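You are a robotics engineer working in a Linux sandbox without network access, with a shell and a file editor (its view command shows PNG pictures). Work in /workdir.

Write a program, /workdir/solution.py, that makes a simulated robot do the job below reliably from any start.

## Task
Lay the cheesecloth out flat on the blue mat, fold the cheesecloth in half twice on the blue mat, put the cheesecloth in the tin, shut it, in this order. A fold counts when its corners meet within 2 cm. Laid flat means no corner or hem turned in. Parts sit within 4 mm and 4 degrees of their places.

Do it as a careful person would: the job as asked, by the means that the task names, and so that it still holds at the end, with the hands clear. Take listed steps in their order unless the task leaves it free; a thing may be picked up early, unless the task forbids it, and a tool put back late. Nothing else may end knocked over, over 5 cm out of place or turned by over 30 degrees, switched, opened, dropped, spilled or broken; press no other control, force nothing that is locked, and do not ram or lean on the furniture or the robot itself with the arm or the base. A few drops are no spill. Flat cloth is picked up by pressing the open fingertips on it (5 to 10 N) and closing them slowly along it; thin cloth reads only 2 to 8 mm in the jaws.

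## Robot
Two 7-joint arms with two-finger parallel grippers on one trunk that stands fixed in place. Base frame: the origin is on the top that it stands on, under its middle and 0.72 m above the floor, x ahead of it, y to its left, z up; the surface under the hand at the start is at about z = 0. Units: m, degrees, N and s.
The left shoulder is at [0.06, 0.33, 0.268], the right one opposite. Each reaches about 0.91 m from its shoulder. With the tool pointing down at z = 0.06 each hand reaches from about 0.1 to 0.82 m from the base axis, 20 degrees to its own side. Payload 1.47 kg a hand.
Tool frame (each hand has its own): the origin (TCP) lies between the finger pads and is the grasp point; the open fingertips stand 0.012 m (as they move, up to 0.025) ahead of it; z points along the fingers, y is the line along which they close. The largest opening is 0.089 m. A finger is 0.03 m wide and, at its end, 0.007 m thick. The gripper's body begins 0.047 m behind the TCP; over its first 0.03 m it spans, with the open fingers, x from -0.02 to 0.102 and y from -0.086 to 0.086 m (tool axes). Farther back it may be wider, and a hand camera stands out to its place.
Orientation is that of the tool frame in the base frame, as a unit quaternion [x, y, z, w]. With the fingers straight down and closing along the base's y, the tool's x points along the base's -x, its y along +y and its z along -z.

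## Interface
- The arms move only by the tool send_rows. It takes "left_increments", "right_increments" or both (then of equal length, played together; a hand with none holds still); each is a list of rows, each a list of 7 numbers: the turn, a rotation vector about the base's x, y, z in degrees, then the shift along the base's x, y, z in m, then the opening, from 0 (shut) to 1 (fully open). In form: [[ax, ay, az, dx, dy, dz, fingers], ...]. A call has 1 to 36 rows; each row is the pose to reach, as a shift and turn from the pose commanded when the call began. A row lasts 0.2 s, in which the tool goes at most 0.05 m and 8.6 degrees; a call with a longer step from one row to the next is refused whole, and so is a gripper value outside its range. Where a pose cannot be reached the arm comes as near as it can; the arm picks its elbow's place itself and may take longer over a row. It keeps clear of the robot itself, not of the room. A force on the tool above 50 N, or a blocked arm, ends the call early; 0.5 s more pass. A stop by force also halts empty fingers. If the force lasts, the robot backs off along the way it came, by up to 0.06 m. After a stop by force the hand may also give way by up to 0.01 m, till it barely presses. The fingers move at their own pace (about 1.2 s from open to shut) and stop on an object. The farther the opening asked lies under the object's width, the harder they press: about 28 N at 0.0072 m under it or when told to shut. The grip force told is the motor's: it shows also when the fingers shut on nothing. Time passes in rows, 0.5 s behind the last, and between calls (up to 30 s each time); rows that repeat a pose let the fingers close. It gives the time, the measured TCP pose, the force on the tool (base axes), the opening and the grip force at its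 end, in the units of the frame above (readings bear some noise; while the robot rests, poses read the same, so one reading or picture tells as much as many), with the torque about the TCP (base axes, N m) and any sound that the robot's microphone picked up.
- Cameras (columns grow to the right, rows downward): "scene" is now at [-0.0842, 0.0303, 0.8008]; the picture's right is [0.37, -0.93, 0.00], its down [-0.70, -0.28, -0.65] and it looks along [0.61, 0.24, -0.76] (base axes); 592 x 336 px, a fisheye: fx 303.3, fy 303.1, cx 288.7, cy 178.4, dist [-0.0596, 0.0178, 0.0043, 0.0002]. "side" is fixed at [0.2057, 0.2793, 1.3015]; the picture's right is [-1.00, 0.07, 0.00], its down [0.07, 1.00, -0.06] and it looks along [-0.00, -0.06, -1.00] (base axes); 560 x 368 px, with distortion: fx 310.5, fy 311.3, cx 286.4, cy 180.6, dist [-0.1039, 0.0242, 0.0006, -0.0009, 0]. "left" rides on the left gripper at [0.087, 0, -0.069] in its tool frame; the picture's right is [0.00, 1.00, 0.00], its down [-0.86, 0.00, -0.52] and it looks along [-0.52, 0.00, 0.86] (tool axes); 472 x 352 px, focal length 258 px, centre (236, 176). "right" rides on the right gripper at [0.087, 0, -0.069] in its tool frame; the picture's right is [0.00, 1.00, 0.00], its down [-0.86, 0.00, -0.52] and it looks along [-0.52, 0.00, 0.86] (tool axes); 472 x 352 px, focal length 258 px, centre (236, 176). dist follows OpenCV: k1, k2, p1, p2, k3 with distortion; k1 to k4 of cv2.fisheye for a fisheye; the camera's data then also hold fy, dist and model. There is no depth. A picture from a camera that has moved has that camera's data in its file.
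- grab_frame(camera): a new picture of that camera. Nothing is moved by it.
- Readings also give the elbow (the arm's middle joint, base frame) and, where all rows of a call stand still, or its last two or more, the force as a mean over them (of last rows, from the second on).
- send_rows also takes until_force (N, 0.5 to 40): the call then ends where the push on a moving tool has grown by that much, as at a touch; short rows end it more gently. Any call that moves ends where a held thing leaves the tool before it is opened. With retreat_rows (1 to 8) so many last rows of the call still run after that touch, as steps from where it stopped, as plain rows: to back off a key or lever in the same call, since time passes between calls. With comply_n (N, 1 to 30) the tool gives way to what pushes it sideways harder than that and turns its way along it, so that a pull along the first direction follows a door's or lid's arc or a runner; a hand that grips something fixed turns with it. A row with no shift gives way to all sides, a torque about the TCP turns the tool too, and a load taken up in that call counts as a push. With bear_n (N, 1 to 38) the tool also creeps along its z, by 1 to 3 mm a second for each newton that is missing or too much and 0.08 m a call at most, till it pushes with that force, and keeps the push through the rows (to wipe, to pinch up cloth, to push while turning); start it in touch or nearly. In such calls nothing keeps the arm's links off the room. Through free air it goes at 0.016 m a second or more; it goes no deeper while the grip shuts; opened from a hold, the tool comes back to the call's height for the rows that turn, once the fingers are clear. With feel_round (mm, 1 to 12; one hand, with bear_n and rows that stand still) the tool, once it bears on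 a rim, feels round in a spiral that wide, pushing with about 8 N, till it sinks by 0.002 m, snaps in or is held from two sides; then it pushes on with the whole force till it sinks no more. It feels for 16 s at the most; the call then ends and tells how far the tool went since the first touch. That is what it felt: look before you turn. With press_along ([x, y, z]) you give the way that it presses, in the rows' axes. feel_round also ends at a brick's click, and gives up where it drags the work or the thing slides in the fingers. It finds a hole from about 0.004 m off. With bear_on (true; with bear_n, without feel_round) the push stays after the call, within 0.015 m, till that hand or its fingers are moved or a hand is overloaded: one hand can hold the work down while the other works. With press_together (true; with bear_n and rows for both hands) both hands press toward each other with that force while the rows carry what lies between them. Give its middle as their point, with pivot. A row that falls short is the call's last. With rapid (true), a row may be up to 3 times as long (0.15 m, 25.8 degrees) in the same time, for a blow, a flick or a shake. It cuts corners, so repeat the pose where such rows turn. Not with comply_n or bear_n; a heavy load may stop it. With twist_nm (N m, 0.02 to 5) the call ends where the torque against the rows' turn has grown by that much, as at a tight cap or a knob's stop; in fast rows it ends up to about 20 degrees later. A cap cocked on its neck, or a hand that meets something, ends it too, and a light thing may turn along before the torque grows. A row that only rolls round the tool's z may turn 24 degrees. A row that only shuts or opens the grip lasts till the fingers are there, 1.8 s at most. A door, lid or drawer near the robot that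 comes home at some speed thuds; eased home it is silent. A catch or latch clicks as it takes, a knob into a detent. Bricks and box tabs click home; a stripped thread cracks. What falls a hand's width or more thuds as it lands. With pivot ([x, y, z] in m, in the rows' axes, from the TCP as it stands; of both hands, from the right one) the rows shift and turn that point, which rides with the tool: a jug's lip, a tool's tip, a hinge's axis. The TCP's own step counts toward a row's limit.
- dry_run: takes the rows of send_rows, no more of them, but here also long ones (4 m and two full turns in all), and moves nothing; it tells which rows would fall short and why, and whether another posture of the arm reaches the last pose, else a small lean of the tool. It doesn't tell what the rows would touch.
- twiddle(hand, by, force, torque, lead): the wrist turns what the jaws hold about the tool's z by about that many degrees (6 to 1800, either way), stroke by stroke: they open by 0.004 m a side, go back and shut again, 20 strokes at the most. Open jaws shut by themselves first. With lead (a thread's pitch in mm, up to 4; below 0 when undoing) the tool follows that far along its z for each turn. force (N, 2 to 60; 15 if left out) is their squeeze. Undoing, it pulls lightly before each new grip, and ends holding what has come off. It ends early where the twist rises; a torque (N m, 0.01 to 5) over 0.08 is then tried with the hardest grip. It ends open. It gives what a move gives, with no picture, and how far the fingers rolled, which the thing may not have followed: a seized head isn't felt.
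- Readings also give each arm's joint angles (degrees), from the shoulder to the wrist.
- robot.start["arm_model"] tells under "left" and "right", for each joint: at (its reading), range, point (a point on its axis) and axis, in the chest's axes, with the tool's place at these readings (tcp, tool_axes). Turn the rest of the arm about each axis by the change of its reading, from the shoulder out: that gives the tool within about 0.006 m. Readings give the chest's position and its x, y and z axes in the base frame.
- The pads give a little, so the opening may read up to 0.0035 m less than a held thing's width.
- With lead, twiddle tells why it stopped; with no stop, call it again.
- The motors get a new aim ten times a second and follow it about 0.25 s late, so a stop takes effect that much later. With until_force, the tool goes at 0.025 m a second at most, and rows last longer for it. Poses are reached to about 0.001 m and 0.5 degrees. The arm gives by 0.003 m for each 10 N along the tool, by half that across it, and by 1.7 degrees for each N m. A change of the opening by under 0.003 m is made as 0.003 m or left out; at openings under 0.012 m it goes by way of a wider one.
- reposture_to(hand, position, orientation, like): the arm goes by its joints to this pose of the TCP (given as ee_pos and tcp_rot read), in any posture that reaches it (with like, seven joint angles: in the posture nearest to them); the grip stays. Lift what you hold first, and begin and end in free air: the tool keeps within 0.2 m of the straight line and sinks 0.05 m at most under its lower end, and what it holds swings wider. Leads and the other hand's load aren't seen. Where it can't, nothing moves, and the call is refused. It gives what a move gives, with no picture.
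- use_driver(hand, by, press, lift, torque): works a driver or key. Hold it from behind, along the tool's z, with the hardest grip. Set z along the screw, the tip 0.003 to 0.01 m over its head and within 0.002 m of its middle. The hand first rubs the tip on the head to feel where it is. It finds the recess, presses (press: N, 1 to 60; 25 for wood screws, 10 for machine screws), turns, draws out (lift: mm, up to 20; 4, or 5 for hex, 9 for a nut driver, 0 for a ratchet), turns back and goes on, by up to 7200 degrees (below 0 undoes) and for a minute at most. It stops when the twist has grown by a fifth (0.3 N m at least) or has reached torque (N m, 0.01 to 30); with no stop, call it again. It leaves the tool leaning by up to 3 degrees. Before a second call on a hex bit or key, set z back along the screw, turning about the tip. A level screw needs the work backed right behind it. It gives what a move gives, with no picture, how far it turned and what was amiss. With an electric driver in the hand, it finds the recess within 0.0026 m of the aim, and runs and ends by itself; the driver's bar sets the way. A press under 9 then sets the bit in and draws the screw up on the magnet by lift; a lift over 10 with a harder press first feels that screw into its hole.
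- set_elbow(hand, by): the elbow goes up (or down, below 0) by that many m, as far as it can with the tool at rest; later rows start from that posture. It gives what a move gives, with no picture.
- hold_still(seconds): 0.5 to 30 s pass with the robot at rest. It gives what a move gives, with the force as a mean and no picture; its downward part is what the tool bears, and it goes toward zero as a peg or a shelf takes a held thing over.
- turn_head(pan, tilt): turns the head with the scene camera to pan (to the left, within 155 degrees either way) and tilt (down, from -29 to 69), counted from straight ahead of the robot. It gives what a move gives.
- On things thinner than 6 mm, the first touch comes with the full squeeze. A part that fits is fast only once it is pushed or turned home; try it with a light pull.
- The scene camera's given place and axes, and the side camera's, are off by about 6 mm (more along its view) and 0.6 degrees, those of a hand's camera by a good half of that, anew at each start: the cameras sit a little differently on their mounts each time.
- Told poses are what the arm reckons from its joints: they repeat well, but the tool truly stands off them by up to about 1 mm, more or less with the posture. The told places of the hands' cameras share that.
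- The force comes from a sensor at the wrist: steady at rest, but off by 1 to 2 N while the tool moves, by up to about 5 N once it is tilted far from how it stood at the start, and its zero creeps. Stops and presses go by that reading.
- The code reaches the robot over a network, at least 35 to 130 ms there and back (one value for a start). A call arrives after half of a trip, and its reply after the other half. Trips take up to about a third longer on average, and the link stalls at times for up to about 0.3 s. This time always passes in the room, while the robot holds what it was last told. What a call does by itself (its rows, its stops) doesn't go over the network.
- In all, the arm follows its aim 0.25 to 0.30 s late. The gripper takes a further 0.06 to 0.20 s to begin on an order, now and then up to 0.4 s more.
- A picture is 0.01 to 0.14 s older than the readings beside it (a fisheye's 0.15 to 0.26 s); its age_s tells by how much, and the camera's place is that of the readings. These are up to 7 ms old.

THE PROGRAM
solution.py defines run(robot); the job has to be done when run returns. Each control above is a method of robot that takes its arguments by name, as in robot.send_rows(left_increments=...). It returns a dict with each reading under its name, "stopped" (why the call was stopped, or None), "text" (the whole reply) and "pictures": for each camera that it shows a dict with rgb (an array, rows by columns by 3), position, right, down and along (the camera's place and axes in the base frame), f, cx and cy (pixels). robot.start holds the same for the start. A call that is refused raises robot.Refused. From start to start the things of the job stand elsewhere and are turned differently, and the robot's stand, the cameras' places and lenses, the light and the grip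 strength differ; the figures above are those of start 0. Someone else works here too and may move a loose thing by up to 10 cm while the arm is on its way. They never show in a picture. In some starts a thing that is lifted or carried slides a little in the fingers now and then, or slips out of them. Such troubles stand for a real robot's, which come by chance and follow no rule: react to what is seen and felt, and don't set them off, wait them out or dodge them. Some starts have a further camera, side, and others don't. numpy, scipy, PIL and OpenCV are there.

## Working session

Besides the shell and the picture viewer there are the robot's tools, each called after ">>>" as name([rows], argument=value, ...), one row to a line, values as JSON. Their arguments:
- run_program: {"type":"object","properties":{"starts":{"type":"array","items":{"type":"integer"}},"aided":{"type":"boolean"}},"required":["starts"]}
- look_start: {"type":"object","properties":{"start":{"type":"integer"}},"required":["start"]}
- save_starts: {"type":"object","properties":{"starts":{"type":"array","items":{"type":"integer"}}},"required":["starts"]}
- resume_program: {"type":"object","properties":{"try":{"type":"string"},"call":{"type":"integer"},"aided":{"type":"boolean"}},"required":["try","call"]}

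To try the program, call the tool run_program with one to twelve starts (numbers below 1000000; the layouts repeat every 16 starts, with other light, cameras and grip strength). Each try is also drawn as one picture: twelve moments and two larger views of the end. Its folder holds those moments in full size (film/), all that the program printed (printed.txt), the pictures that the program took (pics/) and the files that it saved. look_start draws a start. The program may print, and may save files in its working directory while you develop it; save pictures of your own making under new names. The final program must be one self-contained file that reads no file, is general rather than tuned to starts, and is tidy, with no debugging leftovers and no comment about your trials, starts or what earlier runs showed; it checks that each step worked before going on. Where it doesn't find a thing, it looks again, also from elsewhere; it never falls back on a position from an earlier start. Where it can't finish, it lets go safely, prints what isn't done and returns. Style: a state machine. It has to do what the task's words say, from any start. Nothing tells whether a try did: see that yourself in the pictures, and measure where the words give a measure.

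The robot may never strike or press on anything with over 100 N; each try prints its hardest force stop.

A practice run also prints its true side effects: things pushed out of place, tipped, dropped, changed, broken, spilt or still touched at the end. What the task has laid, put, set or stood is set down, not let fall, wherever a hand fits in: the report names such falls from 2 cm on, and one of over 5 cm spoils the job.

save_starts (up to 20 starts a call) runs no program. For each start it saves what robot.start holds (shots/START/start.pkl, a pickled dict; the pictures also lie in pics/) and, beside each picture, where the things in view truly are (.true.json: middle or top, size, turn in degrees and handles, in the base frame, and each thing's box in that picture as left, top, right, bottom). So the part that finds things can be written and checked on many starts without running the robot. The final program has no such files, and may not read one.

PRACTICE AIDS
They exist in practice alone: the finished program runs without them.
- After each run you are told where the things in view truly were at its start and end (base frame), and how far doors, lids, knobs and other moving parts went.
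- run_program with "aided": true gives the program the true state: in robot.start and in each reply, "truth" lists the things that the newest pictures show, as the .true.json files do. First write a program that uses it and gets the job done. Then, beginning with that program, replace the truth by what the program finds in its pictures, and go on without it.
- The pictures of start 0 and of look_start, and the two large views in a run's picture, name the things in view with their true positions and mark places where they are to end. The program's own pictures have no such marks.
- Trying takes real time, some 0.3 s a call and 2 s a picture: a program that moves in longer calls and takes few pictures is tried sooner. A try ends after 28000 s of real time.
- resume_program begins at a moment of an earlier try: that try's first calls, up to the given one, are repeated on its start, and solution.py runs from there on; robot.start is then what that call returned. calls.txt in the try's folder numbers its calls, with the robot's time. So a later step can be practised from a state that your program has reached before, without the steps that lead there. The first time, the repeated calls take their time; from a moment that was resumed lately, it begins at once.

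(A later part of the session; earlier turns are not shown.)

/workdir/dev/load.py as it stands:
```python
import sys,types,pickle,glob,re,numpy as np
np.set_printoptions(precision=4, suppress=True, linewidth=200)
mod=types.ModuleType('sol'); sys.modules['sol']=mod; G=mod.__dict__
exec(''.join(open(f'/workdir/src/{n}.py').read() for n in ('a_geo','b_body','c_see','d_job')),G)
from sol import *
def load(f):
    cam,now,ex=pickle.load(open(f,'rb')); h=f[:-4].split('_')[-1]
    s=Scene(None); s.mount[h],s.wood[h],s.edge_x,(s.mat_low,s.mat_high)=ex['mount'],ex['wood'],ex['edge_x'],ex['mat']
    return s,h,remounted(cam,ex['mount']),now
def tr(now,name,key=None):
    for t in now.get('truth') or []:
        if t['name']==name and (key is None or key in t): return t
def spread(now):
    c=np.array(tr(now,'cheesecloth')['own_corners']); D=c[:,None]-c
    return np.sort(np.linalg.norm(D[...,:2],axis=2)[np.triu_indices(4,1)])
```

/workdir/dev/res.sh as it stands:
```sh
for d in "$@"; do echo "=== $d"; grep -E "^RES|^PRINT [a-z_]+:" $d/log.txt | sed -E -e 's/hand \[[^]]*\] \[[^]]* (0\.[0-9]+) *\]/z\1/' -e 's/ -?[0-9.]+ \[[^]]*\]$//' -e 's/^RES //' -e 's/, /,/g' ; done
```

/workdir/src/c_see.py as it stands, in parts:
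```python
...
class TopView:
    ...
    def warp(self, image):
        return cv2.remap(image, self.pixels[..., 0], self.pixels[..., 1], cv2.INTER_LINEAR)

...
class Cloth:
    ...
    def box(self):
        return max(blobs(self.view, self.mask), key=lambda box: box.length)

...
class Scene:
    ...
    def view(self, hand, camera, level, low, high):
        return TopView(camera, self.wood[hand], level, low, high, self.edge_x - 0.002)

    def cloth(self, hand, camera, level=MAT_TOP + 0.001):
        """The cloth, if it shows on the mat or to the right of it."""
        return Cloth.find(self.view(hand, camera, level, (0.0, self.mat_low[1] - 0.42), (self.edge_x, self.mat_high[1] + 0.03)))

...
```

View /tmp/m1.png

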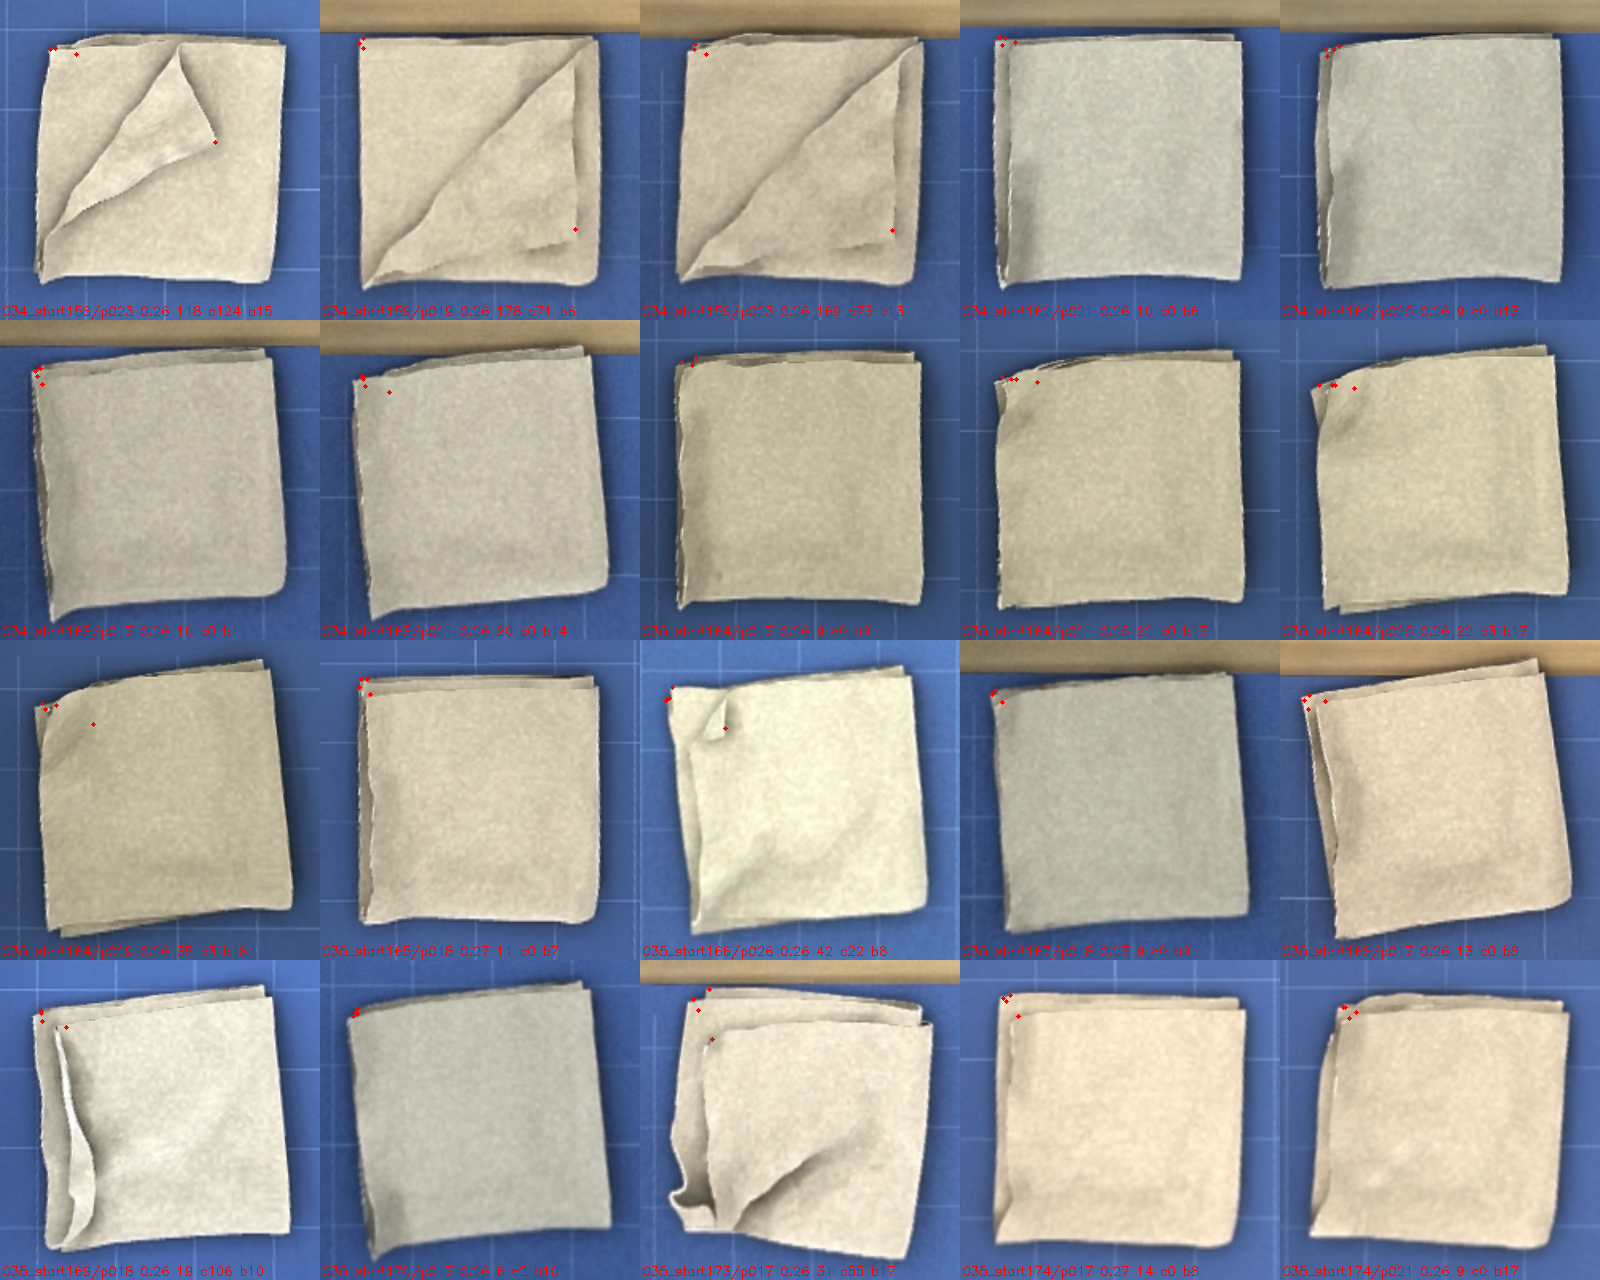

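```bash
cd /workdir; for d in runs/042_start{159,178,181,196,198,201,205,206} runs/035_start{164,165,168}; do echo $d; grep -E "pic .* (assess|take_trailing|take_side)" $d/log.txt | head -7 | cut -c1-170; done
```

```text
runs/042_start159
38.5 pic 9 assess own [[0.14, -0.136, 0.003], [0.178, -0.038, 0.001], [0.241, -0.032, 0.001], [0.311, -0.211, 0.001]] open 0.27 top 0.056
66.6 pic 10 take_trailing_corner own [[0.351, -0.001, 0.001], [0.394, 0.071, 0.007], [0.434, -0.044, 0.001], [0.357, -0.186, 0.001]] open 0.35 top 0.049
77.0 pic 11 take_trailing_corner own [[0.352, -0.001, 0.001], [0.402, 0.061, 0.009], [0.435, -0.047, 0.001], [0.357, -0.186, 0.001]] open 0.34 top 0.049
93.0 pic 12 take_trailing_corner own [[0.351, -0.001, 0.001], [0.414, 0.049, 0.001], [0.435, -0.048, 0.001], [0.357, -0.187, 0.001]] open 0.34 top 0.049
130.5 pic 13 take_trailing_corner own [[0.376, -0.008, 0.001], [0.378, 0.072, 0.004], [0.463, -0.017, 0.001], [0.36, -0.179, 0.001]] open 0.4 top 0.048
167.2 pic 14 take_trailing_corner own [[0.395, -0.01, 0.001], [0.371, 0.103, 0.006], [0.385, -0.023, 0.003], [0.343, -0.182, 0.001]] open 0.4 top 0.047
200.7 pic 15 take_trailing_corner own [[0.313, 0.121, 0.004], [0.376, 0.368, 0.006], [0.309, 0.248, 0.006], [0.424, 0.038, 0.004]] open 0.48 top 0.041
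runs/042_start178
37.0 pic 9 assess own [[0.134, -0.193, 0.004], [0.153, -0.105, 0.001], [0.207, -0.071, 0.001], [0.358, -0.258, 0.002]] open 0.36 top 0.054
64.4 pic 10 take_trailing_corner own [[0.323, -0.082, 0.001], [0.279, 0.068, 0.03], [0.37, -0.102, 0.001], [0.347, -0.244, 0.012]] open 0.36 top 0.041
99.4 pic 11 take_side_corner own [[0.289, -0.011, 0.007], [0.483, 0.185, 0.002], [0.31, 0.003, 0.001], [0.475, -0.181, 0.002]] open 0.47 top 0.028
138.9 pic 12 assess own [[0.15, 0.369, 0.007], [0.445, 0.372, 0.005], [0.445, 0.083, 0.011], [0.155, 0.078, 0.004]] open 0.99 top 0.017
184.0 pic 13 assess own [[0.43, 0.376, 0.004], [0.444, 0.368, 0.008], [0.441, 0.077, 0.011], [0.435, 0.078, 0.004]] open 0.5 top 0.019
233.4 pic 17 assess own [[0.329, 0.049, 0.004], [0.421, 0.082, 0.004], [0.414, 0.097, 0.006], [0.334, 0.197, 0.006]] open 0.33 top 0.034
238.3 pic 18 assess own [[0.329, 0.049, 0.004], [0.421, 0.082, 0.004], [0.414, 0.097, 0.006], [0.334, 0.197, 0.006]] open 0.33 top 0.034
runs/042_start181
36.8 pic 9 assess own [[0.289, -0.142, 0.009], [0.271, -0.061, 0.001], [0.341, -0.014, 0.001], [0.516, -0.133, 0.012]] open 0.34 top 0.055
38.4 pic 10 assess own [[0.289, -0.142, 0.009], [0.271, -0.061, 0.001], [0.341, -0.014, 0.001], [0.516, -0.133, 0.012]] open 0.34 top 0.055
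65.1 pic 11 take_trailing_corner own [[0.428, -0.057, 0.001], [0.273, 0.102, 0.004], [0.47, 0.023, 0.001], [0.371, -0.247, 0.011]] open 0.45 top 0.038
99.5 pic 12 take_trailing_corner own [[0.413, -0.045, 0.001], [0.307, 0.12, 0.004], [0.386, 0.017, 0.007], [0.371, -0.247, 0.011]] open 0.38 top 0.037
123.6 pic 13 take_side_corner own [[0.315, -0.049, 0.013], [0.454, 0.203, 0.009], [0.432, 0.066, 0.004], [0.519, -0.182, 0.001]] open 0.66 top 0.024
157.9 pic 14 assess own [[0.199, 0.371, 0.007], [0.494, 0.373, 0.009], [0.493, 0.081, 0.004], [0.198, 0.081, 0.004]] open 0.98 top 0.01
204.1 pic 15 assess own [[0.439, 0.374, 0.004], [0.448, 0.371, 0.014], [0.446, 0.078, 0.004], [0.441, 0.076, 0.004]] open 0.52 top 0.018
runs/042_start196
37.1 pic 9 assess own [[0.217, -0.14, 0.001], [0.213, -0.053, 0.001], [0.297, -0.019, 0.001], [0.443, -0.204, 0.001]] open 0.36 top 0.054
63.5 pic 10 take_trailing_corner own [[0.406, -0.008, 0.001], [0.272, 0.037, 0.003], [0.474, -0.018, 0.002], [0.373, -0.243, 0.011]] open 0.39 top 0.038
99.3 pic 11 take_trailing_corner own [[0.42, -0.066, 0.001], [0.285, 0.084, 0.007], [0.365, 0.022, 0.001], [0.375, -0.244, 0.013]] open 0.42 top 0.039
134.4 pic 12 take_side_corner own [[0.338, -0.011, 0.001], [0.504, 0.188, 0.004], [0.367, 0.0, 0.001], [0.521, -0.19, 0.001]] open 0.48 top 0.037
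171.6 pic 13 assess own [[0.199, 0.373, 0.004], [0.491, 0.378, 0.004], [0.491, 0.083, 0.01], [0.201, 0.086, 0.004]] open 0.99 top 0.014
213.8 pic 14 assess own [[0.443, 0.375, 0.005], [0.446, 0.372, 0.006], [0.445, 0.077, 0.011], [0.443, 0.076, 0.004]] open 0.52 top 0.017
267.9 pic 18 assess own [[0.423, 0.079, 0.004], [0.431, 0.099, 0.004], [0.43, 0.095, 0.008], [0.423, 0.12, 0.007]] open 0.26 top 0.034
runs/042_start198
33.3 pic 9 assess own [[0.297, -0.158, 0.002], [0.332, -0.068, 0.001], [0.385, -0.034, 0.001], [0.516, -0.242, 0.001]] open 0.36 top 0.059
34.5 pic 10 assess own [[0.297, -0.158, 0.002], [0.332, -0.068, 0.001], [0.385, -0.034, 0.001], [0.516, -0.242, 0.001]] open 0.36 top 0.059
65.9 pic 11 take_trailing_corner own [[0.416, -0.148, 0.001], [0.288, 0.068, 0.004], [0.486, -0.115, 0.001], [0.375, -0.291, 0.011]] open 0.57 top 0.041
94.3 pic 12 take_side_corner own [[0.328, -0.063, 0.004], [0.492, 0.172, 0.004], [0.406, -0.004, 0.004], [0.523, -0.222, 0.001]] open 0.6 top 0.025
128.9 pic 13 assess own [[0.199, 0.311, 0.009], [0.491, 0.33, 0.004], [0.497, 0.035, 0.004], [0.204, 0.029, 0.004]] open 0.99 top 0.019
171.3 pic 14 assess own [[0.44, 0.327, 0.004], [0.446, 0.325, 0.006], [0.449, 0.03, 0.006], [0.442, 0.028, 0.004]] open 0.51 top 0.018
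223.7 pic 18 assess own [[0.419, 0.022, 0.006], [0.423, 0.032, 0.004], [0.417, 0.03, 0.008], [0.407, 0.026, 0.007]] open 0.27 top 0.022
runs/042_start201
33.9 pic 9 assess own [[0.255, -0.277, 0.005], [0.249, -0.187, 0.001], [0.302, -0.149, 0.001], [0.474, -0.271, 0.004]] open 0.32 top 0.052
61.8 pic 10 take_trailing_corner own [[0.412, -0.145, 0.001], [0.29, 0.034, 0.012], [0.456, -0.115, 0.001], [0.37, -0.29, 0.01]] open 0.35 top 0.047
92.2 pic 11 take_side_corner own [[0.335, -0.055, 0.003], [0.522, 0.165, 0.006], [0.372, -0.031, 0.001], [0.51, -0.213, 0.001]] open 0.51 top 0.028
130.4 pic 12 assess own [[0.201, 0.319, 0.006], [0.494, 0.327, 0.009], [0.496, 0.032, 0.008], [0.203, 0.031, 0.004]] open 0.99 top 0.014
176.7 pic 13 assess own [[0.442, 0.322, 0.004], [0.447, 0.318, 0.011], [0.447, 0.024, 0.008], [0.441, 0.024, 0.004]] open 0.51 top 0.017
231.4 pic 17 assess own [[0.359, -0.004, 0.005], [0.419, 0.039, 0.004], [0.411, 0.057, 0.01], [0.371, 0.117, 0.006]] open 0.31 top 0.034
232.6 pic 18 assess own [[0.359, -0.004, 0.005], [0.419, 0.039, 0.004], [0.411, 0.057, 0.01], [0.371, 0.117, 0.006]] open 0.31 top 0.034
runs/042_start205
34.7 pic 9 assess own [[0.155, -0.244, 0.003], [0.156, -0.139, 0.001], [0.166, -0.095, 0.001], [0.389, -0.193, 0.002]] open 0.36 top 0.057
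62.6 pic 10 take_trailing_corner own [[0.322, -0.146, 0.001], [0.31, 0.038, 0.004], [0.412, -0.095, 0.03], [0.34, -0.338, 0.01]] open 0.48 top 0.039
91.1 pic 11 take_side_corner own [[0.272, -0.113, 0.002], [0.441, 0.123, 0.004], [0.349, -0.053, 0.004], [0.459, -0.259, 0.001]] open 0.59 top 0.025
126.4 pic 12 assess own [[0.149, 0.265, 0.004], [0.444, 0.277, 0.004], [0.447, -0.018, 0.006], [0.153, -0.02, 0.004]] open 0.99 top 0.015
169.8 pic 13 assess own [[0.428, 0.278, 0.004], [0.44, 0.275, 0.004], [0.444, -0.021, 0.006], [0.437, -0.02, 0.004]] open 0.5 top 0.02
224.6 pic 17 assess own [[0.42, -0.036, 0.005], [0.426, -0.015, 0.006], [0.427, -0.022, 0.005], [0.412, 0.003, 0.007]] open 0.26 top 0.032
229.7 pic 18 assess own [[0.42, -0.036, 0.005], [0.426, -0.015, 0.006], [0.427, -0.022, 0.005], [0.412, 0.003, 0.007]] open 0.26 top 0.032
runs/042_start206
35.5 pic 9 assess own [[0.251, -0.19, 0.001], [0.313, -0.118, 0.001], [0.398, -0.07, 0.008], [0.459, -0.304, 0.002]] open 0.37 top 0.058
62.0 pic 10 take_trailing_corner own [[0.415, -0.134, 0.001], [0.381, 0.042, 0.004], [0.456, -0.134, 0.001], [0.376, -0.342, 0.01]] open 0.56 top 0.039
90.4 pic 11 take_side_corner own [[0.325, -0.116, 0.007], [0.491, 0.119, 0.004], [0.41, -0.056, 0.001], [0.515, -0.266, 0.0]] open 0.61 top 0.025
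126.7 pic 12 assess own [[0.2, 0.271, 0.006], [0.494, 0.276, 0.004], [0.497, -0.018, 0.008], [0.205, -0.02, 0.004]] open 1.0 top 0.012
169.8 pic 13 assess own [[0.443, 0.275, 0.004], [0.446, 0.274, 0.005], [0.449, -0.021, 0.011], [0.441, -0.023, 0.004]] open 0.51 top 0.017
221.9 pic 17 assess own [[0.422, -0.023, 0.009], [0.427, -0.01, 0.006], [0.426, -0.012, 0.008], [0.414, 0.011, 0.007]] open 0.27 top 0.025
269.6 pic 25 assess own [[0.471, 0.509, 0.008], [0.47, 0.561, 0.005], [0.453, 0.44, 0.005], [0.409, 0.521, 0.009]] open 0.24 top 0.081
runs/035_start164
35.1 pic 9 assess own [[0.217, -0.14, 0.001], [0.213, -0.053, 0.001], [0.297, -0.02, 0.001], [0.443, -0.204, 0.001]] open 0.36 top 0.054
61.1 pic 10 take_trailing_corner own [[0.385, 0.002, 0.001], [0.251, 0.101, 0.004], [0.44, -0.043, 0.001], [0.373, -0.242, 0.01]] open 0.47 top 0.039
88.5 pic 11 take_side_corner own [[0.325, -0.032, 0.005], [0.491, 0.204, 0.004], [0.396, 0.025, 0.001], [0.51, -0.184, 0.001]] open 0.59 top 0.024
124.1 pic 12 assess own [[0.197, 0.369, 0.005], [0.493, 0.375, 0.004], [0.495, 0.081, 0.004], [0.2, 0.078, 0.004]] open 0.99 top 0.009
163.5 pic 13 assess own [[0.455, 0.381, 0.004], [0.461, 0.378, 0.005], [0.463, 0.082, 0.006], [0.46, 0.083, 0.004]] open 0.52 top 0.018
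211.2 pic 17 assess own [[0.459, 0.378, 0.004], [0.464, 0.376, 0.005], [0.461, 0.385, 0.013], [0.46, 0.378, 0.019]] open 0.26 top 0.025
235.9 pic 21 assess own [[0.457, 0.376, 0.004], [0.455, 0.363, 0.005], [0.458, 0.385, 0.02], [0.457, 0.379, 0.024]] open 0.25 top 0.024
runs/035_start165
36.6 pic 9 assess own [[0.289, -0.143, 0.009], [0.271, -0.061, 0.001], [0.341, -0.014, 0.001], [0.516, -0.134, 0.012]] open 0.34 top 0.055
39.0 pic 10 assess own [[0.289, -0.143, 0.009], [0.271, -0.061, 0.001], [0.341, -0.014, 0.001], [0.516, -0.134, 0.012]] open 0.34 top 0.055
67.1 pic 11 take_trailing_corner own [[0.432, -0.008, 0.001], [0.29, 0.122, 0.004], [0.453, -0.009, 0.001], [0.37, -0.247, 0.011]] open 0.58 top 0.039
94.3 pic 12 take_side_corner own [[0.322, -0.032, 0.006], [0.49, 0.201, 0.005], [0.401, 0.021, 0.001], [0.52, -0.192, 0.001]] open 0.6 top 0.026
130.7 pic 13 assess own [[0.2, 0.371, 0.006], [0.495, 0.375, 0.005], [0.493, 0.081, 0.004], [0.2, 0.08, 0.004]] open 0.99 top 0.01
173.8 pic 14 assess own [[0.456, 0.371, 0.004], [0.461, 0.37, 0.005], [0.463, 0.074, 0.006], [0.457, 0.074, 0.004]] open 0.52 top 0.018
236.5 pic 18 assess own [[0.46, 0.373, 0.004], [0.465, 0.372, 0.005], [0.465, 0.368, 0.014], [0.456, 0.366, 0.017]] open 0.27 top 0.022
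runs/035_start168
36.4 pic 9 assess own [[0.164, -0.156, 0.007], [0.151, -0.079, 0.001], [0.219, -0.029, 0.001], [0.396, -0.193, 0.001]] open 0.36 top 0.062
63.0 pic 10 take_trailing_corner own [[0.321, -0.018, 0.002], [0.416, 0.123, 0.005], [0.395, -0.083, 0.001], [0.341, -0.241, 0.01]] open 0.45 top 0.039
91.7 pic 11 take_side_corner own [[0.286, -0.029, 0.006], [0.459, 0.199, 0.005], [0.345, 0.006, 0.001], [0.462, -0.193, 0.001]] open 0.56 top 0.025
123.6 pic 12 assess own [[0.152, 0.372, 0.005], [0.447, 0.376, 0.004], [0.443, 0.081, 0.013], [0.152, 0.082, 0.004]] open 1.0 top 0.013
165.0 pic 13 assess own [[0.451, 0.374, 0.004], [0.458, 0.375, 0.006], [0.454, 0.078, 0.015], [0.449, 0.077, 0.004]] open 0.5 top 0.018
228.7 pic 17 assess own [[0.445, 0.399, 0.004], [0.451, 0.401, 0.007], [0.454, 0.398, 0.016], [0.45, 0.388, 0.021]] open 0.26 top 0.021
```

```bash
cd /workdir; cat runs/042_start188/log.txt | cut -c1-220 | head -60; grep -n "mend" runs/042_start188/moves.txt | cut -c1-250; tail -3 runs/042_start188/moves.txt | cut -c1-400; echo; cat runs/042_start193/log.txt | cut -c1-220 | sed -n 1,45p
```

```text
RES 0.0 -12 0.052
0.0 == survey (stage 0; call 0)
     calib right None [ 2.   8.8 -6.3] [-0.19 -0.24 -0.03] wood -0.432 edge None
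     calib left None [-3.  -2.7  7.9] [ 0.07 -0.02 -0.38] wood -0.388 edge 0.4496748789361802
30.9 == assess (stage 0; call 18)
36.4 pic 9 assess own [[0.076, -0.124, 0.002], [0.077, -0.037, 0.001], [0.181, 0.001, 0.001], [0.295, -0.201, 0.002]] open 0.35 top 0.058
     B([ 0.1743 -0.1141] yaw 101.1 0.2197 x 0.2082 top 0.0000) fill 0.675 sight 1.00 sides [0.108 0.114 0.222 0.228]
     C([ 0.2964 -0.201 ] ang 91 out -33 run 109,75 sc 0.99)
     C([ 0.0793 -0.0331] ang 91 out 125 run 61,36 sc 0.83)
     C([ 0.1808 -0.0004] ang 87 out 71 run 36,30 sc 0.83)
36.4 == take_heap (stage 0; call 21)
     pinch {'right': 0.0029}
51.8 == draw_out (stage 0; call 26)
59.8 == take_trailing_corner (stage 0; call 28)
63.6 pic 10 take_trailing_corner own [[0.342, -0.076, 0.001], [0.244, 0.049, 0.008], [0.387, -0.05, 0.004], [0.311, -0.242, 0.01]] open 0.36 top 0.045
     B([ 0.3062 -0.0235] yaw 104.0 0.2554 x 0.1421 top 0.0000) fill 0.723 sight 0.84 sides [0.093 0.249 0.09  0.2  ]
     C([0.2534 0.0993] ang 93 out 110 run 27,116 sc 0.21)
     C([0.3647 0.035 ] ang 129 out 27 run 123,57 sc 0.01)
     C([ 0.3877 -0.0551] ang 47 out -39 run 53,14 sc 0.00)
     pinch {'left': 0.0021}
     span 0.330
82.5 == draw_out (stage 0; call 40)
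89.9 == take_trailing_corner (stage 0; call 42)
93.0 pic 11 take_trailing_corner own [[0.328, -0.056, 0.001], [0.205, 0.07, 0.004], [0.433, -0.015, 0.001], [0.312, -0.242, 0.011]] open 0.4 top 0.038
     B([ 0.2861 -0.0441] yaw 155.9 0.2397 x 0.2097 top 0.0000) fill 0.607 sight 0.85 sides [0.217 0.168 0.14  0.158]
     C([ 0.4327 -0.0133] ang 86 out -4 run 49,49 sc 0.95)
     C([0.2018 0.0706] ang 86 out 163 run 53,42 sc 0.34)
     C([0.2384 0.0882] ang 119 out 86 run 42,20 sc 0.04)
     pinch {'left': 0.0036}
     span 0.358
113.0 == halve (stage 0; call 51)
122.2 == take_side_corner (stage 0; call 55)
127.1 pic 12 take_side_corner own [[0.233, -0.023, 0.006], [0.404, 0.197, 0.004], [0.288, 0.015, 0.001], [0.411, -0.182, 0.001]] open 0.54 top 0.027
     B([0.3804 0.0382] yaw 51.3 0.2906 x 0.1654 top 0.0000) fill 0.778 sight 0.58 sides [0.048 0.277 0.143 0.303]
     C([ 0.2328 -0.0234] ang 98 out -174 run 155,285 sc 0.82)
     C([0.4052 0.1964] ang 102 out 99 run 285,33 sc 0.62)
     pinch {'left': 0.0029}
146.2 == lay (stage 0; call 63)
     room 0.042
     span 0.214
164.3 == assess (stage 1; call 70)
171.9 pic 13 assess own [[0.12, 0.422, 0.008], [0.412, 0.447, 0.004], [0.42, 0.152, 0.004], [0.126, 0.146, 0.004]] open 0.97 top 0.018
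     B([0.2721 0.2967] yaw 91.6 0.3045 x 0.3002 top 0.0000) fill 0.945 sight 0.95 sides [0.296 0.276 0.292 0.299]
173.0 pic 14 assess own [[0.12, 0.422, 0.008], [0.412, 0.447, 0.004], [0.42, 0.152, 0.004], [0.126, 0.146, 0.004]] open 0.97 top 0.018
     B([0.2724 0.2971] yaw 91.4 0.3044 x 0.2998 top 0.0000) fill 0.946 sight 0.95 sides [0.295 0.276 0.291 0.299]
     crease 0.000 blunt 0.023
173.0 == mend (stage 1; call 77)
180.2 note ["left hand out of reach, approached as far as the arm can: row 1 (row 1: the arm would meet the robot's body; short by 0.018 m and 7.0 degrees)"]
PRINT mend: the left hand fell short of [0.14 0.35 0.08]
180.2 == recover (stage 1; call 80)
186.9 == assess (stage 1; call 83)
193.7 pic 15 assess own [[0.12, 0.422, 0.008], [0.412, 0.447, 0.004], [0.42, 0.152, 0.004], [0.126, 0.146, 0.004]] open 0.97 top 0.018
     B([0.2712 0.2974] yaw 91.2 0.3024 x 0.2999 top 0.0000) fill 0.930 sight 0.87 sides [0.261 0.281 0.291 0.297]
195.0 note ['right hand out of reach, approached as far as the arm can: row 2 (row 2: the arm would meet the other arm; short by 0.007 m and 1.0 degrees)']
PRINT assess: the right hand fell short of [0.17 0.29 0.35]
195.0 == recover (stage 1; call 88)
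195.0 == assess (stage 1; call 88)
196.2 pic 16 assess own [[0.12, 0.422, 0.008], [0.412, 0.447, 0.004], [0.42, 0.152, 0.004], [0.126, 0.146, 0.004]] open 0.97 top 0.018
     B([0.271 0.298] yaw 91.5 0.3027 x 0.3007 top 0.0000) fill 0.927 sight 0.87 sides [0.258 0.282 0.291 0.299]
197.3 note ['right hand out of reach, approached as far as the arm can: row 2 (row 2: the arm would meet the other arm; short by 0.007 m and 1.0 degrees)']
78:176.2 +3.2 reposture_to reposture<go<park<mend | r [ 0.3997 -0.4205  0.1996] -180 [0. 0.] g88.9 J[-14, -23, -1, 140, 0, 63, -15] F[-0.2, 0.0, 0.1]
79:178.7 +2.5 send_rows move<reposture<hover<knead<mend | l [0.1261 0.3512 0.0958] -179 [-43. -13.] g88.9 J[28, -34, -49, 164, -16, 88, 4] F[2.4, -1.4, 1.3]
80:180.2 +1.5 send_rows move<hover<knead<mend | l [0.1391 0.3504 0.0981] -177 [-41. -15.] g11.2 J[28, -34, -50, 162, -15, 87, 5] F[25.5, -11.1, 3.9] left hand out of reach, approached as far as the arm can: row 1 (row 1: the arm would meet the robot'
224.4 +1.2 send_rows move<go<look<find_cloth<assess | r [0.2809 0.2004 0.307 ] -180 [15. -0.] g88.9 J[70, 15, 5, 83, -16, 78, 77] F[-0.2, 0.4, 0.6]
224.4 +0.0 grab_frame picture<camera<look<find_cloth<assess
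225.5 +1.1 send_rows move<go<look<find_cloth<assess | r [0.2385 0.2416 0.3144] -180 [22.  0.] g88.9 J[77, 21, 6, 76, -24, 82, 86] F[-0.6, 0.2, 0.2] right hand out of reach, approached as far as the arm can: row 2 (row 2: the arm would meet the other arm; short by 0.007 m and 1.0 degrees)

RES 0.005 -12 0.056
0.0 == survey (stage 0; call 0)
     calib right None [-1.2  1.   1.8] [0.31 0.17 0.19] wood -0.461 edge None
     calib left None [ 3.  -0.2 -7.7] [0.   0.13 0.09] wood -0.444 edge 0.44819127918064805
32.3 == assess (stage 0; call 18)
37.9 pic 9 assess own [[0.127, -0.19, 0.001], [0.116, -0.099, 0.001], [0.158, -0.024, 0.002], [0.363, -0.167, 0.001]] open 0.37 top 0.059
     B([ 0.2249 -0.1061] yaw 6.3 0.2577 x 0.1989 top 0.0000) fill 0.634 sight 1.00 sides [0.195 0.122 0.223 0.128]
     C([ 0.3635 -0.1666] ang 88 out -19 run 85,97 sc 0.92)
     C([ 0.1583 -0.0267] ang 96 out 163 run 45,33 sc 0.85)
     C([ 0.101 -0.089] ang 84 out 133 run 70,39 sc 0.42)
37.9 == take_heap (stage 0; call 21)
     pinch {'right': 0.0029}
54.4 == draw_out (stage 0; call 26)
62.6 == take_trailing_corner (stage 0; call 28)
66.5 pic 10 take_trailing_corner own [[0.329, -0.024, 0.004], [0.207, 0.105, 0.01], [0.436, 0.019, 0.004], [0.312, -0.243, 0.011]] open 0.48 top 0.039
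     B([ 0.2688 -0.0711] yaw 69.6 0.2871 x 0.2645 top 0.0000) fill 0.484 sight 0.75 sides [0.245 0.249 0.134 0.285]
     C([0.4342 0.0205] ang 90 out 30 run 184,301 sc 1.00)
     C([0.204  0.1074] ang 96 out 102 run 36,97 sc 0.88)
     C([0.1834 0.0814] ang 115 out 172 run 243,36 sc 0.15)
     pinch {'left': 0.004}
     span 0.336
87.0 == draw_out (stage 0; call 40)
94.6 == take_trailing_corner (stage 0; call 42)
97.7 pic 11 take_trailing_corner own [[0.296, -0.047, 0.001], [0.33, 0.14, 0.004], [0.306, -0.079, 0.001], [0.312, -0.242, 0.012]] open 0.5 top 0.038
     B([ 0.3373 -0.0548] yaw 99.0 0.3859 x 0.1731 top 0.0000) fill 0.568 sight 0.74 sides [0.077 0.336 0.018 0.379]
     C([0.3296 0.1425] ang 88 out 91 run 155,116 sc 0.77)
     pinch {'left': 0.0029}
     span 0.360
114.3 == halve (stage 0; call 50)
124.2 == take_side_corner (stage 0; call 54)
126.3 pic 12 take_side_corner own [[0.233, -0.035, 0.017], [0.39, 0.202, 0.004], [0.314, 0.011, 0.001], [0.42, -0.189, 0.001]] open 0.59 top 0.024
     B([ 0.3793 -0.037 ] yaw 139.7 0.2807 x 0.1902 top 0.0000) fill 0.713 sight 0.57 sides [0.155 0.189 0.242 0.204]
     C([ 0.2298 -0.0328] ang 101 out -168 run 243,61 sc 0.67)
     C([ 0.4101 -0.1916] ang 50 out -126 run 27,14 sc 0.00)
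     pinch {'left': 0.0025}
134.4 == lay (stage 0; call 60)
     room 0.039
     span 0.197
151.3 == assess (stage 1; call 67)
158.6 note ['right hand out of reach, approached as far as the arm can: row 10 (row 10: the arm would meet the other arm; short by 0.011 m and 2.0 degrees)']
160.3 pic 13 assess own [[0.116, 0.443, 0.011], [0.404, 0.457, 0.001], [0.418, 0.164, 0.01], [0.126, 0.156, 0.004]] open 0.97 top 0.013
     B([0.2685 0.3052] yaw 92.0 0.3019 x 0.3004 top 0.0000) fill 0.955 sight 0.91 sides [0.293 0.29  0.291 0.289]
PRINT assess: the right camera cannot be brought over [0.27 0.31]
160.3 == recover (stage 1; call 72)
160.3 == assess (stage 1; call 72)
```

```bash
cd /workdir/dev; cat > t26.py <<'E'
from load import *
import cv2
tiles=[]
for f in sys.argv[1:]:
    s,h,cam,now=load(f); c=s.cloth(h,cam); b=c.box(); R=0.13
    v=s.view(h,cam,0.005,b.middle-R,b.middle+R)
    im=cv2.resize(v.warp(cam['rgb'])[::-1,::-1],None,fx=3,fy=3,interpolation=cv2.INTER_CUBIC).astype(float)
    g=im.mean(2); g=(g-cv2.GaussianBlur(g,(0,0),12))*4+128
    tiles.append(g.clip(0,255).astype(np.uint8)[:780,:780])
cv2.imwrite('/tmp/m1.png',np.hstack(tiles))
E
python3 t26.py ../runs/035_start173/p017_assess_left.pkl ../runs/034_start158/p023_assess_left.pkl; cat ../shots/0/pics/*right*.true.json | head -c 1500
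```

```text
{"time_s": 0.0, "things": [{"name": "cheesecloth", "centre": [0.357, -0.159, 0.017], "corners": [[0.277, -0.201, 0.006], [0.436, -0.227, 0.013], [0.497, -0.163, 0.002], [0.316, -0.063, 0.001]], "top_z": 0.051, "own_corners": [[0.275, -0.187, 0.003], [0.284, -0.099, 0.001], [0.316, -0.063, 0.001], [0.497, -0.163, 0.002]], "lies_open": 0.32, "box": [0, 0, 90, 130]}, {"name": "blue mat", "top": [0.325, 0.2, 0.003], "size": [0.4, 0.38], "yaw": 90.0}, {"name": "tin", "top": [0.402, 0.54, 0.004], "size": [0.208, 0.208], "yaw": 90.0}, {"name": "tin lid", "centre": [0.073, 0.624, 0.02], "size": [0.224, 0.224, 0.04], "yaw": 43.0, "tilt": 0, "foot_top_z": [0.0, 0.04]}]}
```

View /tmp/m1.png

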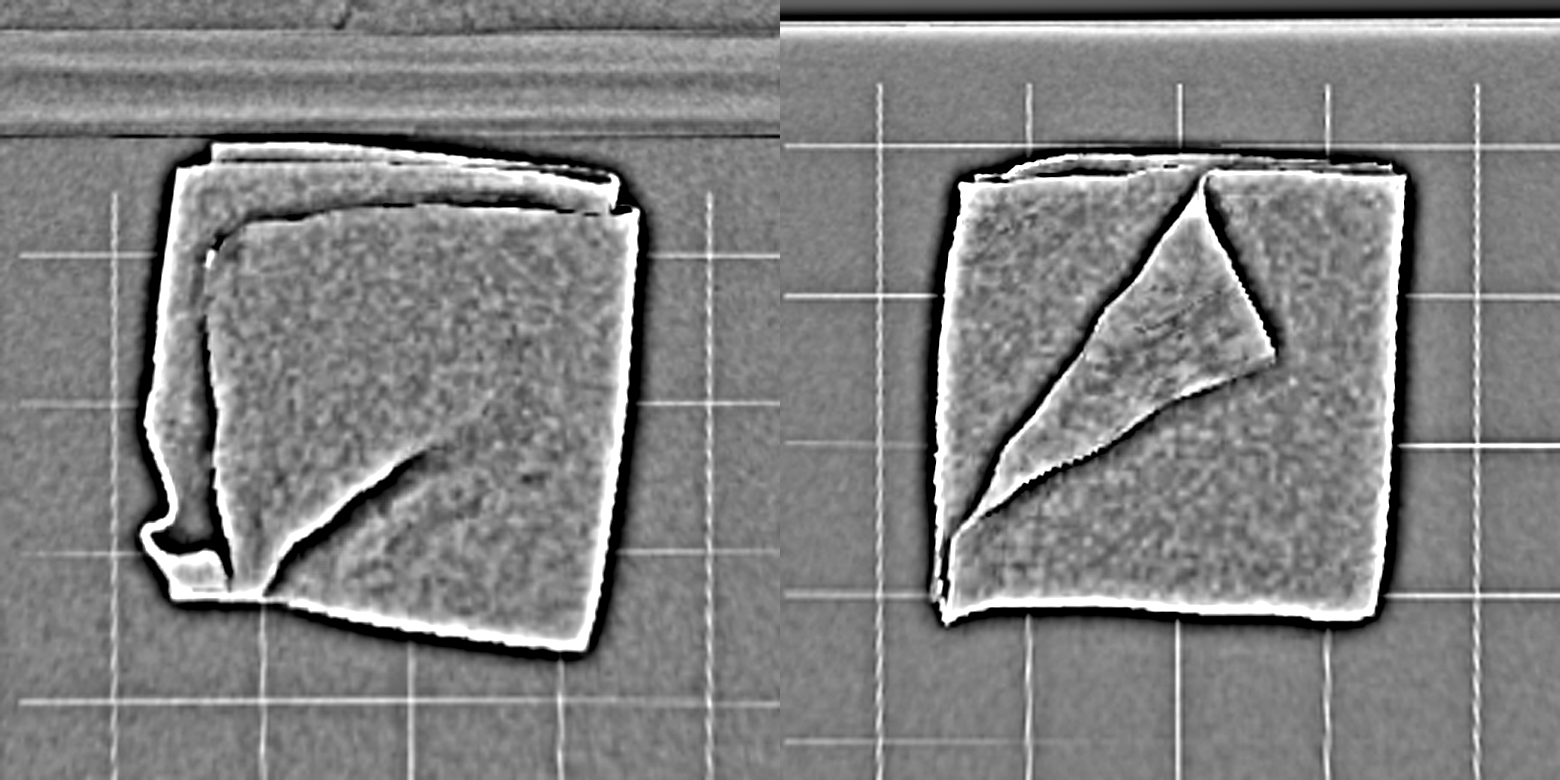

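```bash
cd /workdir; for s in src_011 src_018 src_020 src_029; do echo "## $s"; grep -A3 -E "def (stow|fold_twice|take_packet)" $s/d_job.py | cut -c1-200; grep -E "TAKE" $s/d_job.py | head -3| cut -c1-160; done; for x in src/x{1,2,3,4,5,6,7,8,9,10,11,12,13,14,15,16}.py; do echo "## $x"; grep -E "TAKE|\"\"\"" $x | head -4 | cut -c1-170; done
```

```text
## src_011
## src_018
    def fold_twice(self):
        """Turns the strip's right end over onto its left end."""
        body, fingers, box, take = self.body, self.fingers, self.cloth.box(), STRIP_TAKE
        along = unit(90 + wrap(box.yaw - 90, 180))
--
    def stow(self):
        """Takes the packet by its open left edge, so that no layer can shift, and lays it down in the tin."""
        body, fingers, scene, box = self.body, self.fingers, self.scene, self.cloth.box()
        tin = self.tin = scene.find_tin(self.tin)
STRIP_TAKE, PACKET_TAKE = 0.027, 0.032      # how much of the folded cloth's edge the jaws take in
        body, fingers, box, take = self.body, self.fingers, self.cloth.box(), STRIP_TAKE
        out, drop = unit(wrap(box.yaw, 90) + 90), CLOTH_SIDE / 2 - PACKET_TAKE
## src_020
    def fold_twice(self):
        """Turns the strip's right end over onto its left end: the right hand takes its near corner, the left its far one.
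        The hands lean apart, which keeps the right wrist clear of the left forearm."""
        body, fingers, scene, box, take = self.body, self.fingers, self.scene, self.cloth.box(), STRIP_TAKE
--
    def stow(self):
        """Takes the packet by its four loose corners, so that none can shift, and lays it down along the tin's diagonal."""
        body, fingers, scene, box = self.body, self.fingers, self.scene, self.cloth.box()
        tin = self.tin = scene.find_tin(self.tin)
STRIP_TAKE, PACKET_TAKE = 0.03, 0.04      # how much of the folded cloth's edge the jaws take in
        body, fingers, scene, box, take = self.body, self.fingers, self.scene, self.cloth.box(), STRIP_TAKE
        out, drop = unit(wrap(box.yaw, 90) + 45), CLOTH_SIDE / math.sqrt(2) + 0.005 - PACKET_TAKE
## src_029
    def fold_twice(self):
        """Lifts the strip by its right end, lays half of it down again toward the left, and brings the held end back
        onto the other. The left hand takes the far corner; the hands lean apart, which keeps the arms clear of each other."""
        body, fingers, scene, cloth, box = self.body, self.fingers, self.scene, self.cloth, self.cloth.box()
--
    def stow(self):
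        """Takes the packet by its four loose corners, so that none can shift, and lays it down along the tin's diagonal."""
        body, fingers, scene, box = self.body, self.fingers, self.scene, self.cloth.box()
        tin = self.tin = scene.find_tin(self.tin)
STRIP_TAKE, PACKET_TAKE = 0.03, 0.04      # how much of the folded cloth's edge the jaws take in
        down = fingers.scoop(spots, STRIP_TAKE, {'left': 4 * along, 'right': 3 * along + 14 * ahead})
        target = cloth.rim(cloth.rim(corner + [0, 0.025], unit(0)) - [0.02, 0], unit(-90)) + [0, STRIP_TAKE]
## src/x1.py
## src/x2.py
## src/x3.py
## src/x4.py
## src/x5.py
## src/x6.py
## src/x7.py
## src/x8.py
    down = fingers.scoop(spots, STRIP_TAKE, {'left': 4 * along, 'right': 3 * along + 14 * ahead})
## src/x9.py
## src/x10.py
        pose = Pose.tips_at([*(edge - out * (TAKE - w / 2)), 0.010], -225 + yaw, -out * 4)
## src/x11.py
    down = fingers.scoop({'left': Spot(far, along, -180, 90), 'right': Spot(near, along, 0, 90)}, 2, TAKE, {'right': 14 * ahead}); own('scooped')
        landing = target - (TAKE + 0.001) * along
        fingers.carry(at((start + target - TAKE * along) / 2, 0.085, -10, 8), at(target - (TAKE + 0.05) * along, 0.07, -12, 12), speed=0.1)
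        landing = target - (TAKE + 0.001) * along
## src/x12.py
STRIP_TAKE, STRIP_SKEW = ((0.04, 0), (0.03, 0), (0.04, 20))[N % 3]
PACKET_TAKE = (0.045, 0.055, 0.035, 0.05)[(N // 3) % 4]
    log('RES', STRIP_TAKE, STRIP_SKEW, PACKET_TAKE)
## src/x13.py
## src/x14.py
## src/x15.py
## src/x16.py
    down = fingers.scoop({'left': Spot(far, askew, -180, 90), 'right': Spot(near, along, 0, 90)}, 2, STRIP_TAKE, {'right': 14 * ahead}); own('scooped')
    landing = target - (STRIP_TAKE + 0.001) * onward; openings = np.array([0.15, 0.3, 0.45, 0.45])
    body.move({'right': [at(p, 0.011, 4, 22, 0.45)['right'] for p in (landing, landing + (STRIP_TAKE + 0.006) * along)]}, speed=0.04)
```

```bash
cd /workdir; for d in runs/034_* runs/035_* runs/037_*; do g=$(grep -E "(rub<scoop|check_layers|carry)<fold_twice" $d/moves.txt | head -7 | sed -E 's/.*send_rows ([a-z_<]+) \| l [^g]*g([0-9.]+) J[^|]*(\| r [^g]*g([0-9.]+))?.*/\2\/\4/' | grep -v grab | tr '\n' ' '); r=$(sh dev/res.sh $d | grep -E "^(folded|pressed)" | head -1 | cut -c1-80); s=$(sh dev/res.sh $d | grep -E "^strip" | head -1 | sed -E 's/.*\],(\[[^]]*\],\[[^]]*\])\].*/\1/');  [ -n "$g" ] && echo "${d#runs/} $s | $g | $r"; done; echo; for d in runs/034_* runs/035_* runs/037_* runs/042_*; do g=$(grep -E "(rub<scoop|check_layers|carry)<stow" $d/moves.txt | head -8 | grep -v grab| sed -E 's/.*send_rows ([a-z_<]+) \| l [^g]*g([0-9.]+) J.*/\2/' | tr '\n' ' '); [ -n "$g" ] && echo "${d#runs/} $g $(grep -c 'stow: a layer' $d/log.txt)"; done
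```

```text
034_start150 [8,-298,1],[2,-298,0] | 6.5/4.3 5.5/4.1 5.5/4.1 5.5/4.1  | pressed z0.004 [[8,-1,0],[5,2,8],[2,-4,13]] 2D 8 3D 15 g 0.0396 0.0403
034_start151 [4,-296,3],[4,-298,0] | 10.8/5.9  | pressed z0.004 [[1,-1,2],[-7,3,5],[-2,-12,20]] 2D 16 3D 23 g 0.04 0.0403
034_start152 [9,-297,4],[2,-298,0] | 6.4/4.4 6.0/4.4 5.2/4.0 5.2/4.4  | pressed z0.004 [[7,-3,0],[7,0,10],[1,-6,13]] 2D 8 3D 15 g 0.0396 0.0396
034_start153 [10,-298,4],[5,-298,0] | 10.4/11.1  | pressed z0.004 [[8,0,2],[3,0,4],[6,-20,23]] 2D 21 3D 31 g 0.0396 0.04
034_start154 [7,-293,9],[0,-297,0] | 3.8/3.5 3.2/3.2 3.2/3.2 3.2/3.2  | pressed z0.004 [[8,0,0],[6,0,2],[-4,-2,17]] 2D 12 3D 21 g 0.0399 0.0395
034_start155 [5,-297,4],[0,-298,0] | 6.8/11.9  | pressed z0.004 [[2,-1,1],[-9,-7,8],[-14,-12,20]] 2D 19 3D 27 g 0.0394 0.0394
034_start157 [6,-296,2],[-1,-298,0] | 10.5/11.2  | pressed z0.004 [[3,-1,1],[-4,1,13],[-9,-10,20]] 2D 15 3D 24 g 0.0403 0.04
034_start158 [5,-297,4],[0,-298,0] | 10.9/6.1 10.9/4.5 10.9/4.5 10.9/4.5  | pressed z0.004 [[2,-3,1],[-1,1,3],[-71,-105,5]] 2D 127 3D 127 g 0.04 0.0397
034_start159 [3,-296,7],[-5,-293,0] | 9.2/2.9  | pressed z0.004 [[3,-2,3],[-3,-2,4],[-116,-135,12]] 2D 178 3D 179 g 0.0405 0.0396
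034_start162 [4,-297,4],[4,-298,0] | 6.4/6.4 3.9/4.5 3.9/4.5 3.9/4.5  | pressed z0.004 [[4,-2,1],[5,2,8],[2,-8,15]] 2D 10 3D 17 g 0.0403 0.0395
034_start163 [11,-299,2],[2,-297,0] | 5.2/4.4  | pressed z0.004 [[5,-2,0],[3,1,10],[-5,-3,15]] 2D 10 3D 18 g 0.0396 0.04
035_start164 [8,-299,2],[5,-298,0] | 3.6/4.3 3.6/4.3 3.6/4.3  | folded z0.004 [[5,-2,1],[2,7,9],[1,0,15]] 2D 9 3D 15 g 0.0403 0.0399
035_start165 [7,-297,2],[1,-297,0] | 6.5/10.0 6.0/10.5 6.0/10.5  | folded z0.004 [[5,-1,1],[5,-5,10],[-4,-7,13]] 2D 11 3D 16 g 0.0395 0.0405
035_start166 [4,-291,0],[-2,-297,0] | 3.2/2.8 3.2/2.8 3.2/2.8  | folded z0.004 [[-1,2,1],[7,-2,9],[-19,-35,19]] 2D 42 3D 45 g 0.04 0.0396
035_start167 [8,-297,2],[6,-299,0] | 3.5/2.9 3.5/2.9 3.5/2.9  | folded z0.004 [[3,-2,1],[1,0,7],[-5,-6,18]] 2D 9 3D 20 g 0.0396 0.0396
035_start168 [3,-296,11],[-2,-297,0] | 6.1/11.2 5.8/11.2 5.8/11.2  | folded z0.004 [[6,2,3],[9,-1,12],[5,-11,17]] 2D 13 3D 21 g 0.04 0.04
035_start169 [8,-297,1],[2,-296,0] | 6.0/3.3 4.8/3.3 5.1/3.3  | folded z0.004 [[7,1,2],[5,1,15],[-4,-15,18]] 2D 19 3D 25 g 0.0399 0.0399
035_start170 [6,-296,0],[1,-298,0] | 4.4/4.4 4.1/4.4 4.1/4.4  | folded z0.004 [[3,-1,3],[-2,2,11],[-1,-1,16]] 2D 6 3D 16 g 0.0394 0.0405
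035_start173 [16,-299,3],[8,-298,0] | 3.3/2.6 3.3/2.6 3.3/2.6  | folded z0.004 [[13,-7,2],[7,3,10],[-18,-9,15]] 2D 31 3D 34 g 0.0399 0.0399
035_start174 [7,-297,1],[-1,-298,0] | 3.2/3.2 3.2/3.2 3.2/3.2  | folded z0.004 [[4,-2,0],[2,2,1],[-9,-7,15]] 2D 14 3D 20 g 0.04 0.0403
037_start176 [8,-276,-6],[-1,-276,-6] | 3.5/10.4 3.2/10.4 3.2/10.4 3.2/10.4  | 
037_start178 [-2,-298,-9],[-11,0,-10] | 3.6/5.2 3.2/4.9 3.2/4.9 3.2/4.9  | 
037_start179 [9,-296,8],[5,-298,0] | 3.6/11.5 3.2/11.5 3.2/11.5 3.2/11.5  | 
037_start180 [7,-295,0],[3,-298,0] | 5.9/9.9 4.7/9.9 4.3/9.9 4.3/9.6  | folded z0.004 [[6,1,1],[6,-4,16],[7,-11,19]] 2D 13 3D 23 g 0.0397 0.04
037_start183 [13,-299,2],[7,-298,0] | 3.6/11.2 3.6/10.8 3.6/10.8 3.6/10.8  | folded z0.004 [[11,-3,1],[11,-1,13],[10,-16,12]] 2D 19 3D 22 g 0.04 0.0404
037_start184 [6,-300,2],[2,-299,0] | 4.0/4.4 3.5/4.4 3.5/4.4 3.5/4.4 3.5/4.8 2.9/4.4  | folded z0.004 [[7,-3,1],[7,0,6],[2,-10,14]] 2D 11 3D 17 g 0.0405 0.0405
037_start185 [9,-296,6],[4,-297,0] | 3.6/3.6 3.6/3.2 3.6/3.2 3.6/3.2  | 
037_start189 [9,-294,7],[5,-298,0] | 4.6/10.5 3.5/10.1 3.5/10.1 3.5/10.1  | folded z0.004 [[7,0,1],[7,2,2],[-23,-2,15]] 2D 30 3D 33 g 0.0403 0.0403
037_start190 [5,-297,4],[-1,-298,0] | 3.6/3.6 3.2/3.6 3.2/3.6 3.2/3.6  | 

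034_start150 4.1 3.6 3.6 40.1 4.1 3.6  1
034_start151 5.2 4.3 4.0 4.0 4.3  0
034_start152 4.4 3.6 3.6 3.6 3.6  0
034_start153 4.8 4.4 4.4 39.6 4.1 3.7  1
034_start154 5.3 4.9 4.9 4.9 4.9  0
034_start155 5.1 4.1 4.1 4.1 4.1  0
034_start157 5.3 4.7 4.7 40.3 4.7 4.3  1
034_start158 3.5 3.5 3.5 40.0 4.8 4.8  1
034_start159 4.0 2.4 2.4 39.6 4.0 3.5  1
034_start162 3.9 3.6 3.6 40.0 4.8 3.9  1
034_start163 6.4 4.8 4.8 39.6 4.4 4.0  1
035_start164 40.9 4.3 3.6 3.6 39.9 41.6 4.0  3
035_start165 4.7 4.5 4.5 4.5 4.5  0
035_start166 4.4 4.4 4.4 4.4 4.4  0
035_start167 4.8 4.8 4.8 4.8 4.8  0
035_start168 3.8 3.8 3.8 3.8 3.8  0
035_start170 4.4 4.4 4.1 4.1 4.1  0
035_start174 40.8 4.0 3.5 3.5 40.3 42.4 4.8  1
037_start176 4.1 3.2 3.2 39.7  1
037_start179 4.4 4.0 4.0 4.0 4.0 4.0  0
037_start180 6.8 6.5 6.5 6.5 6.5 6.5  0
037_start183 4.8 4.4 4.4 4.4 4.4 4.4  0
037_start184 4.8 4.4 4.4 4.4 4.4 4.4  0
037_start185 5.2 4.8 4.3 4.3 4.3 4.3  0
042_start195 4.8 4.3 4.3 4.3 4.3 4.3 4.3  0
042_start198 4.5 3.8 3.8 3.8 3.8 3.8 3.8  0
042_start206 10.4 20.4 10.4 10.4 10.0 10.4 10.4  0
```

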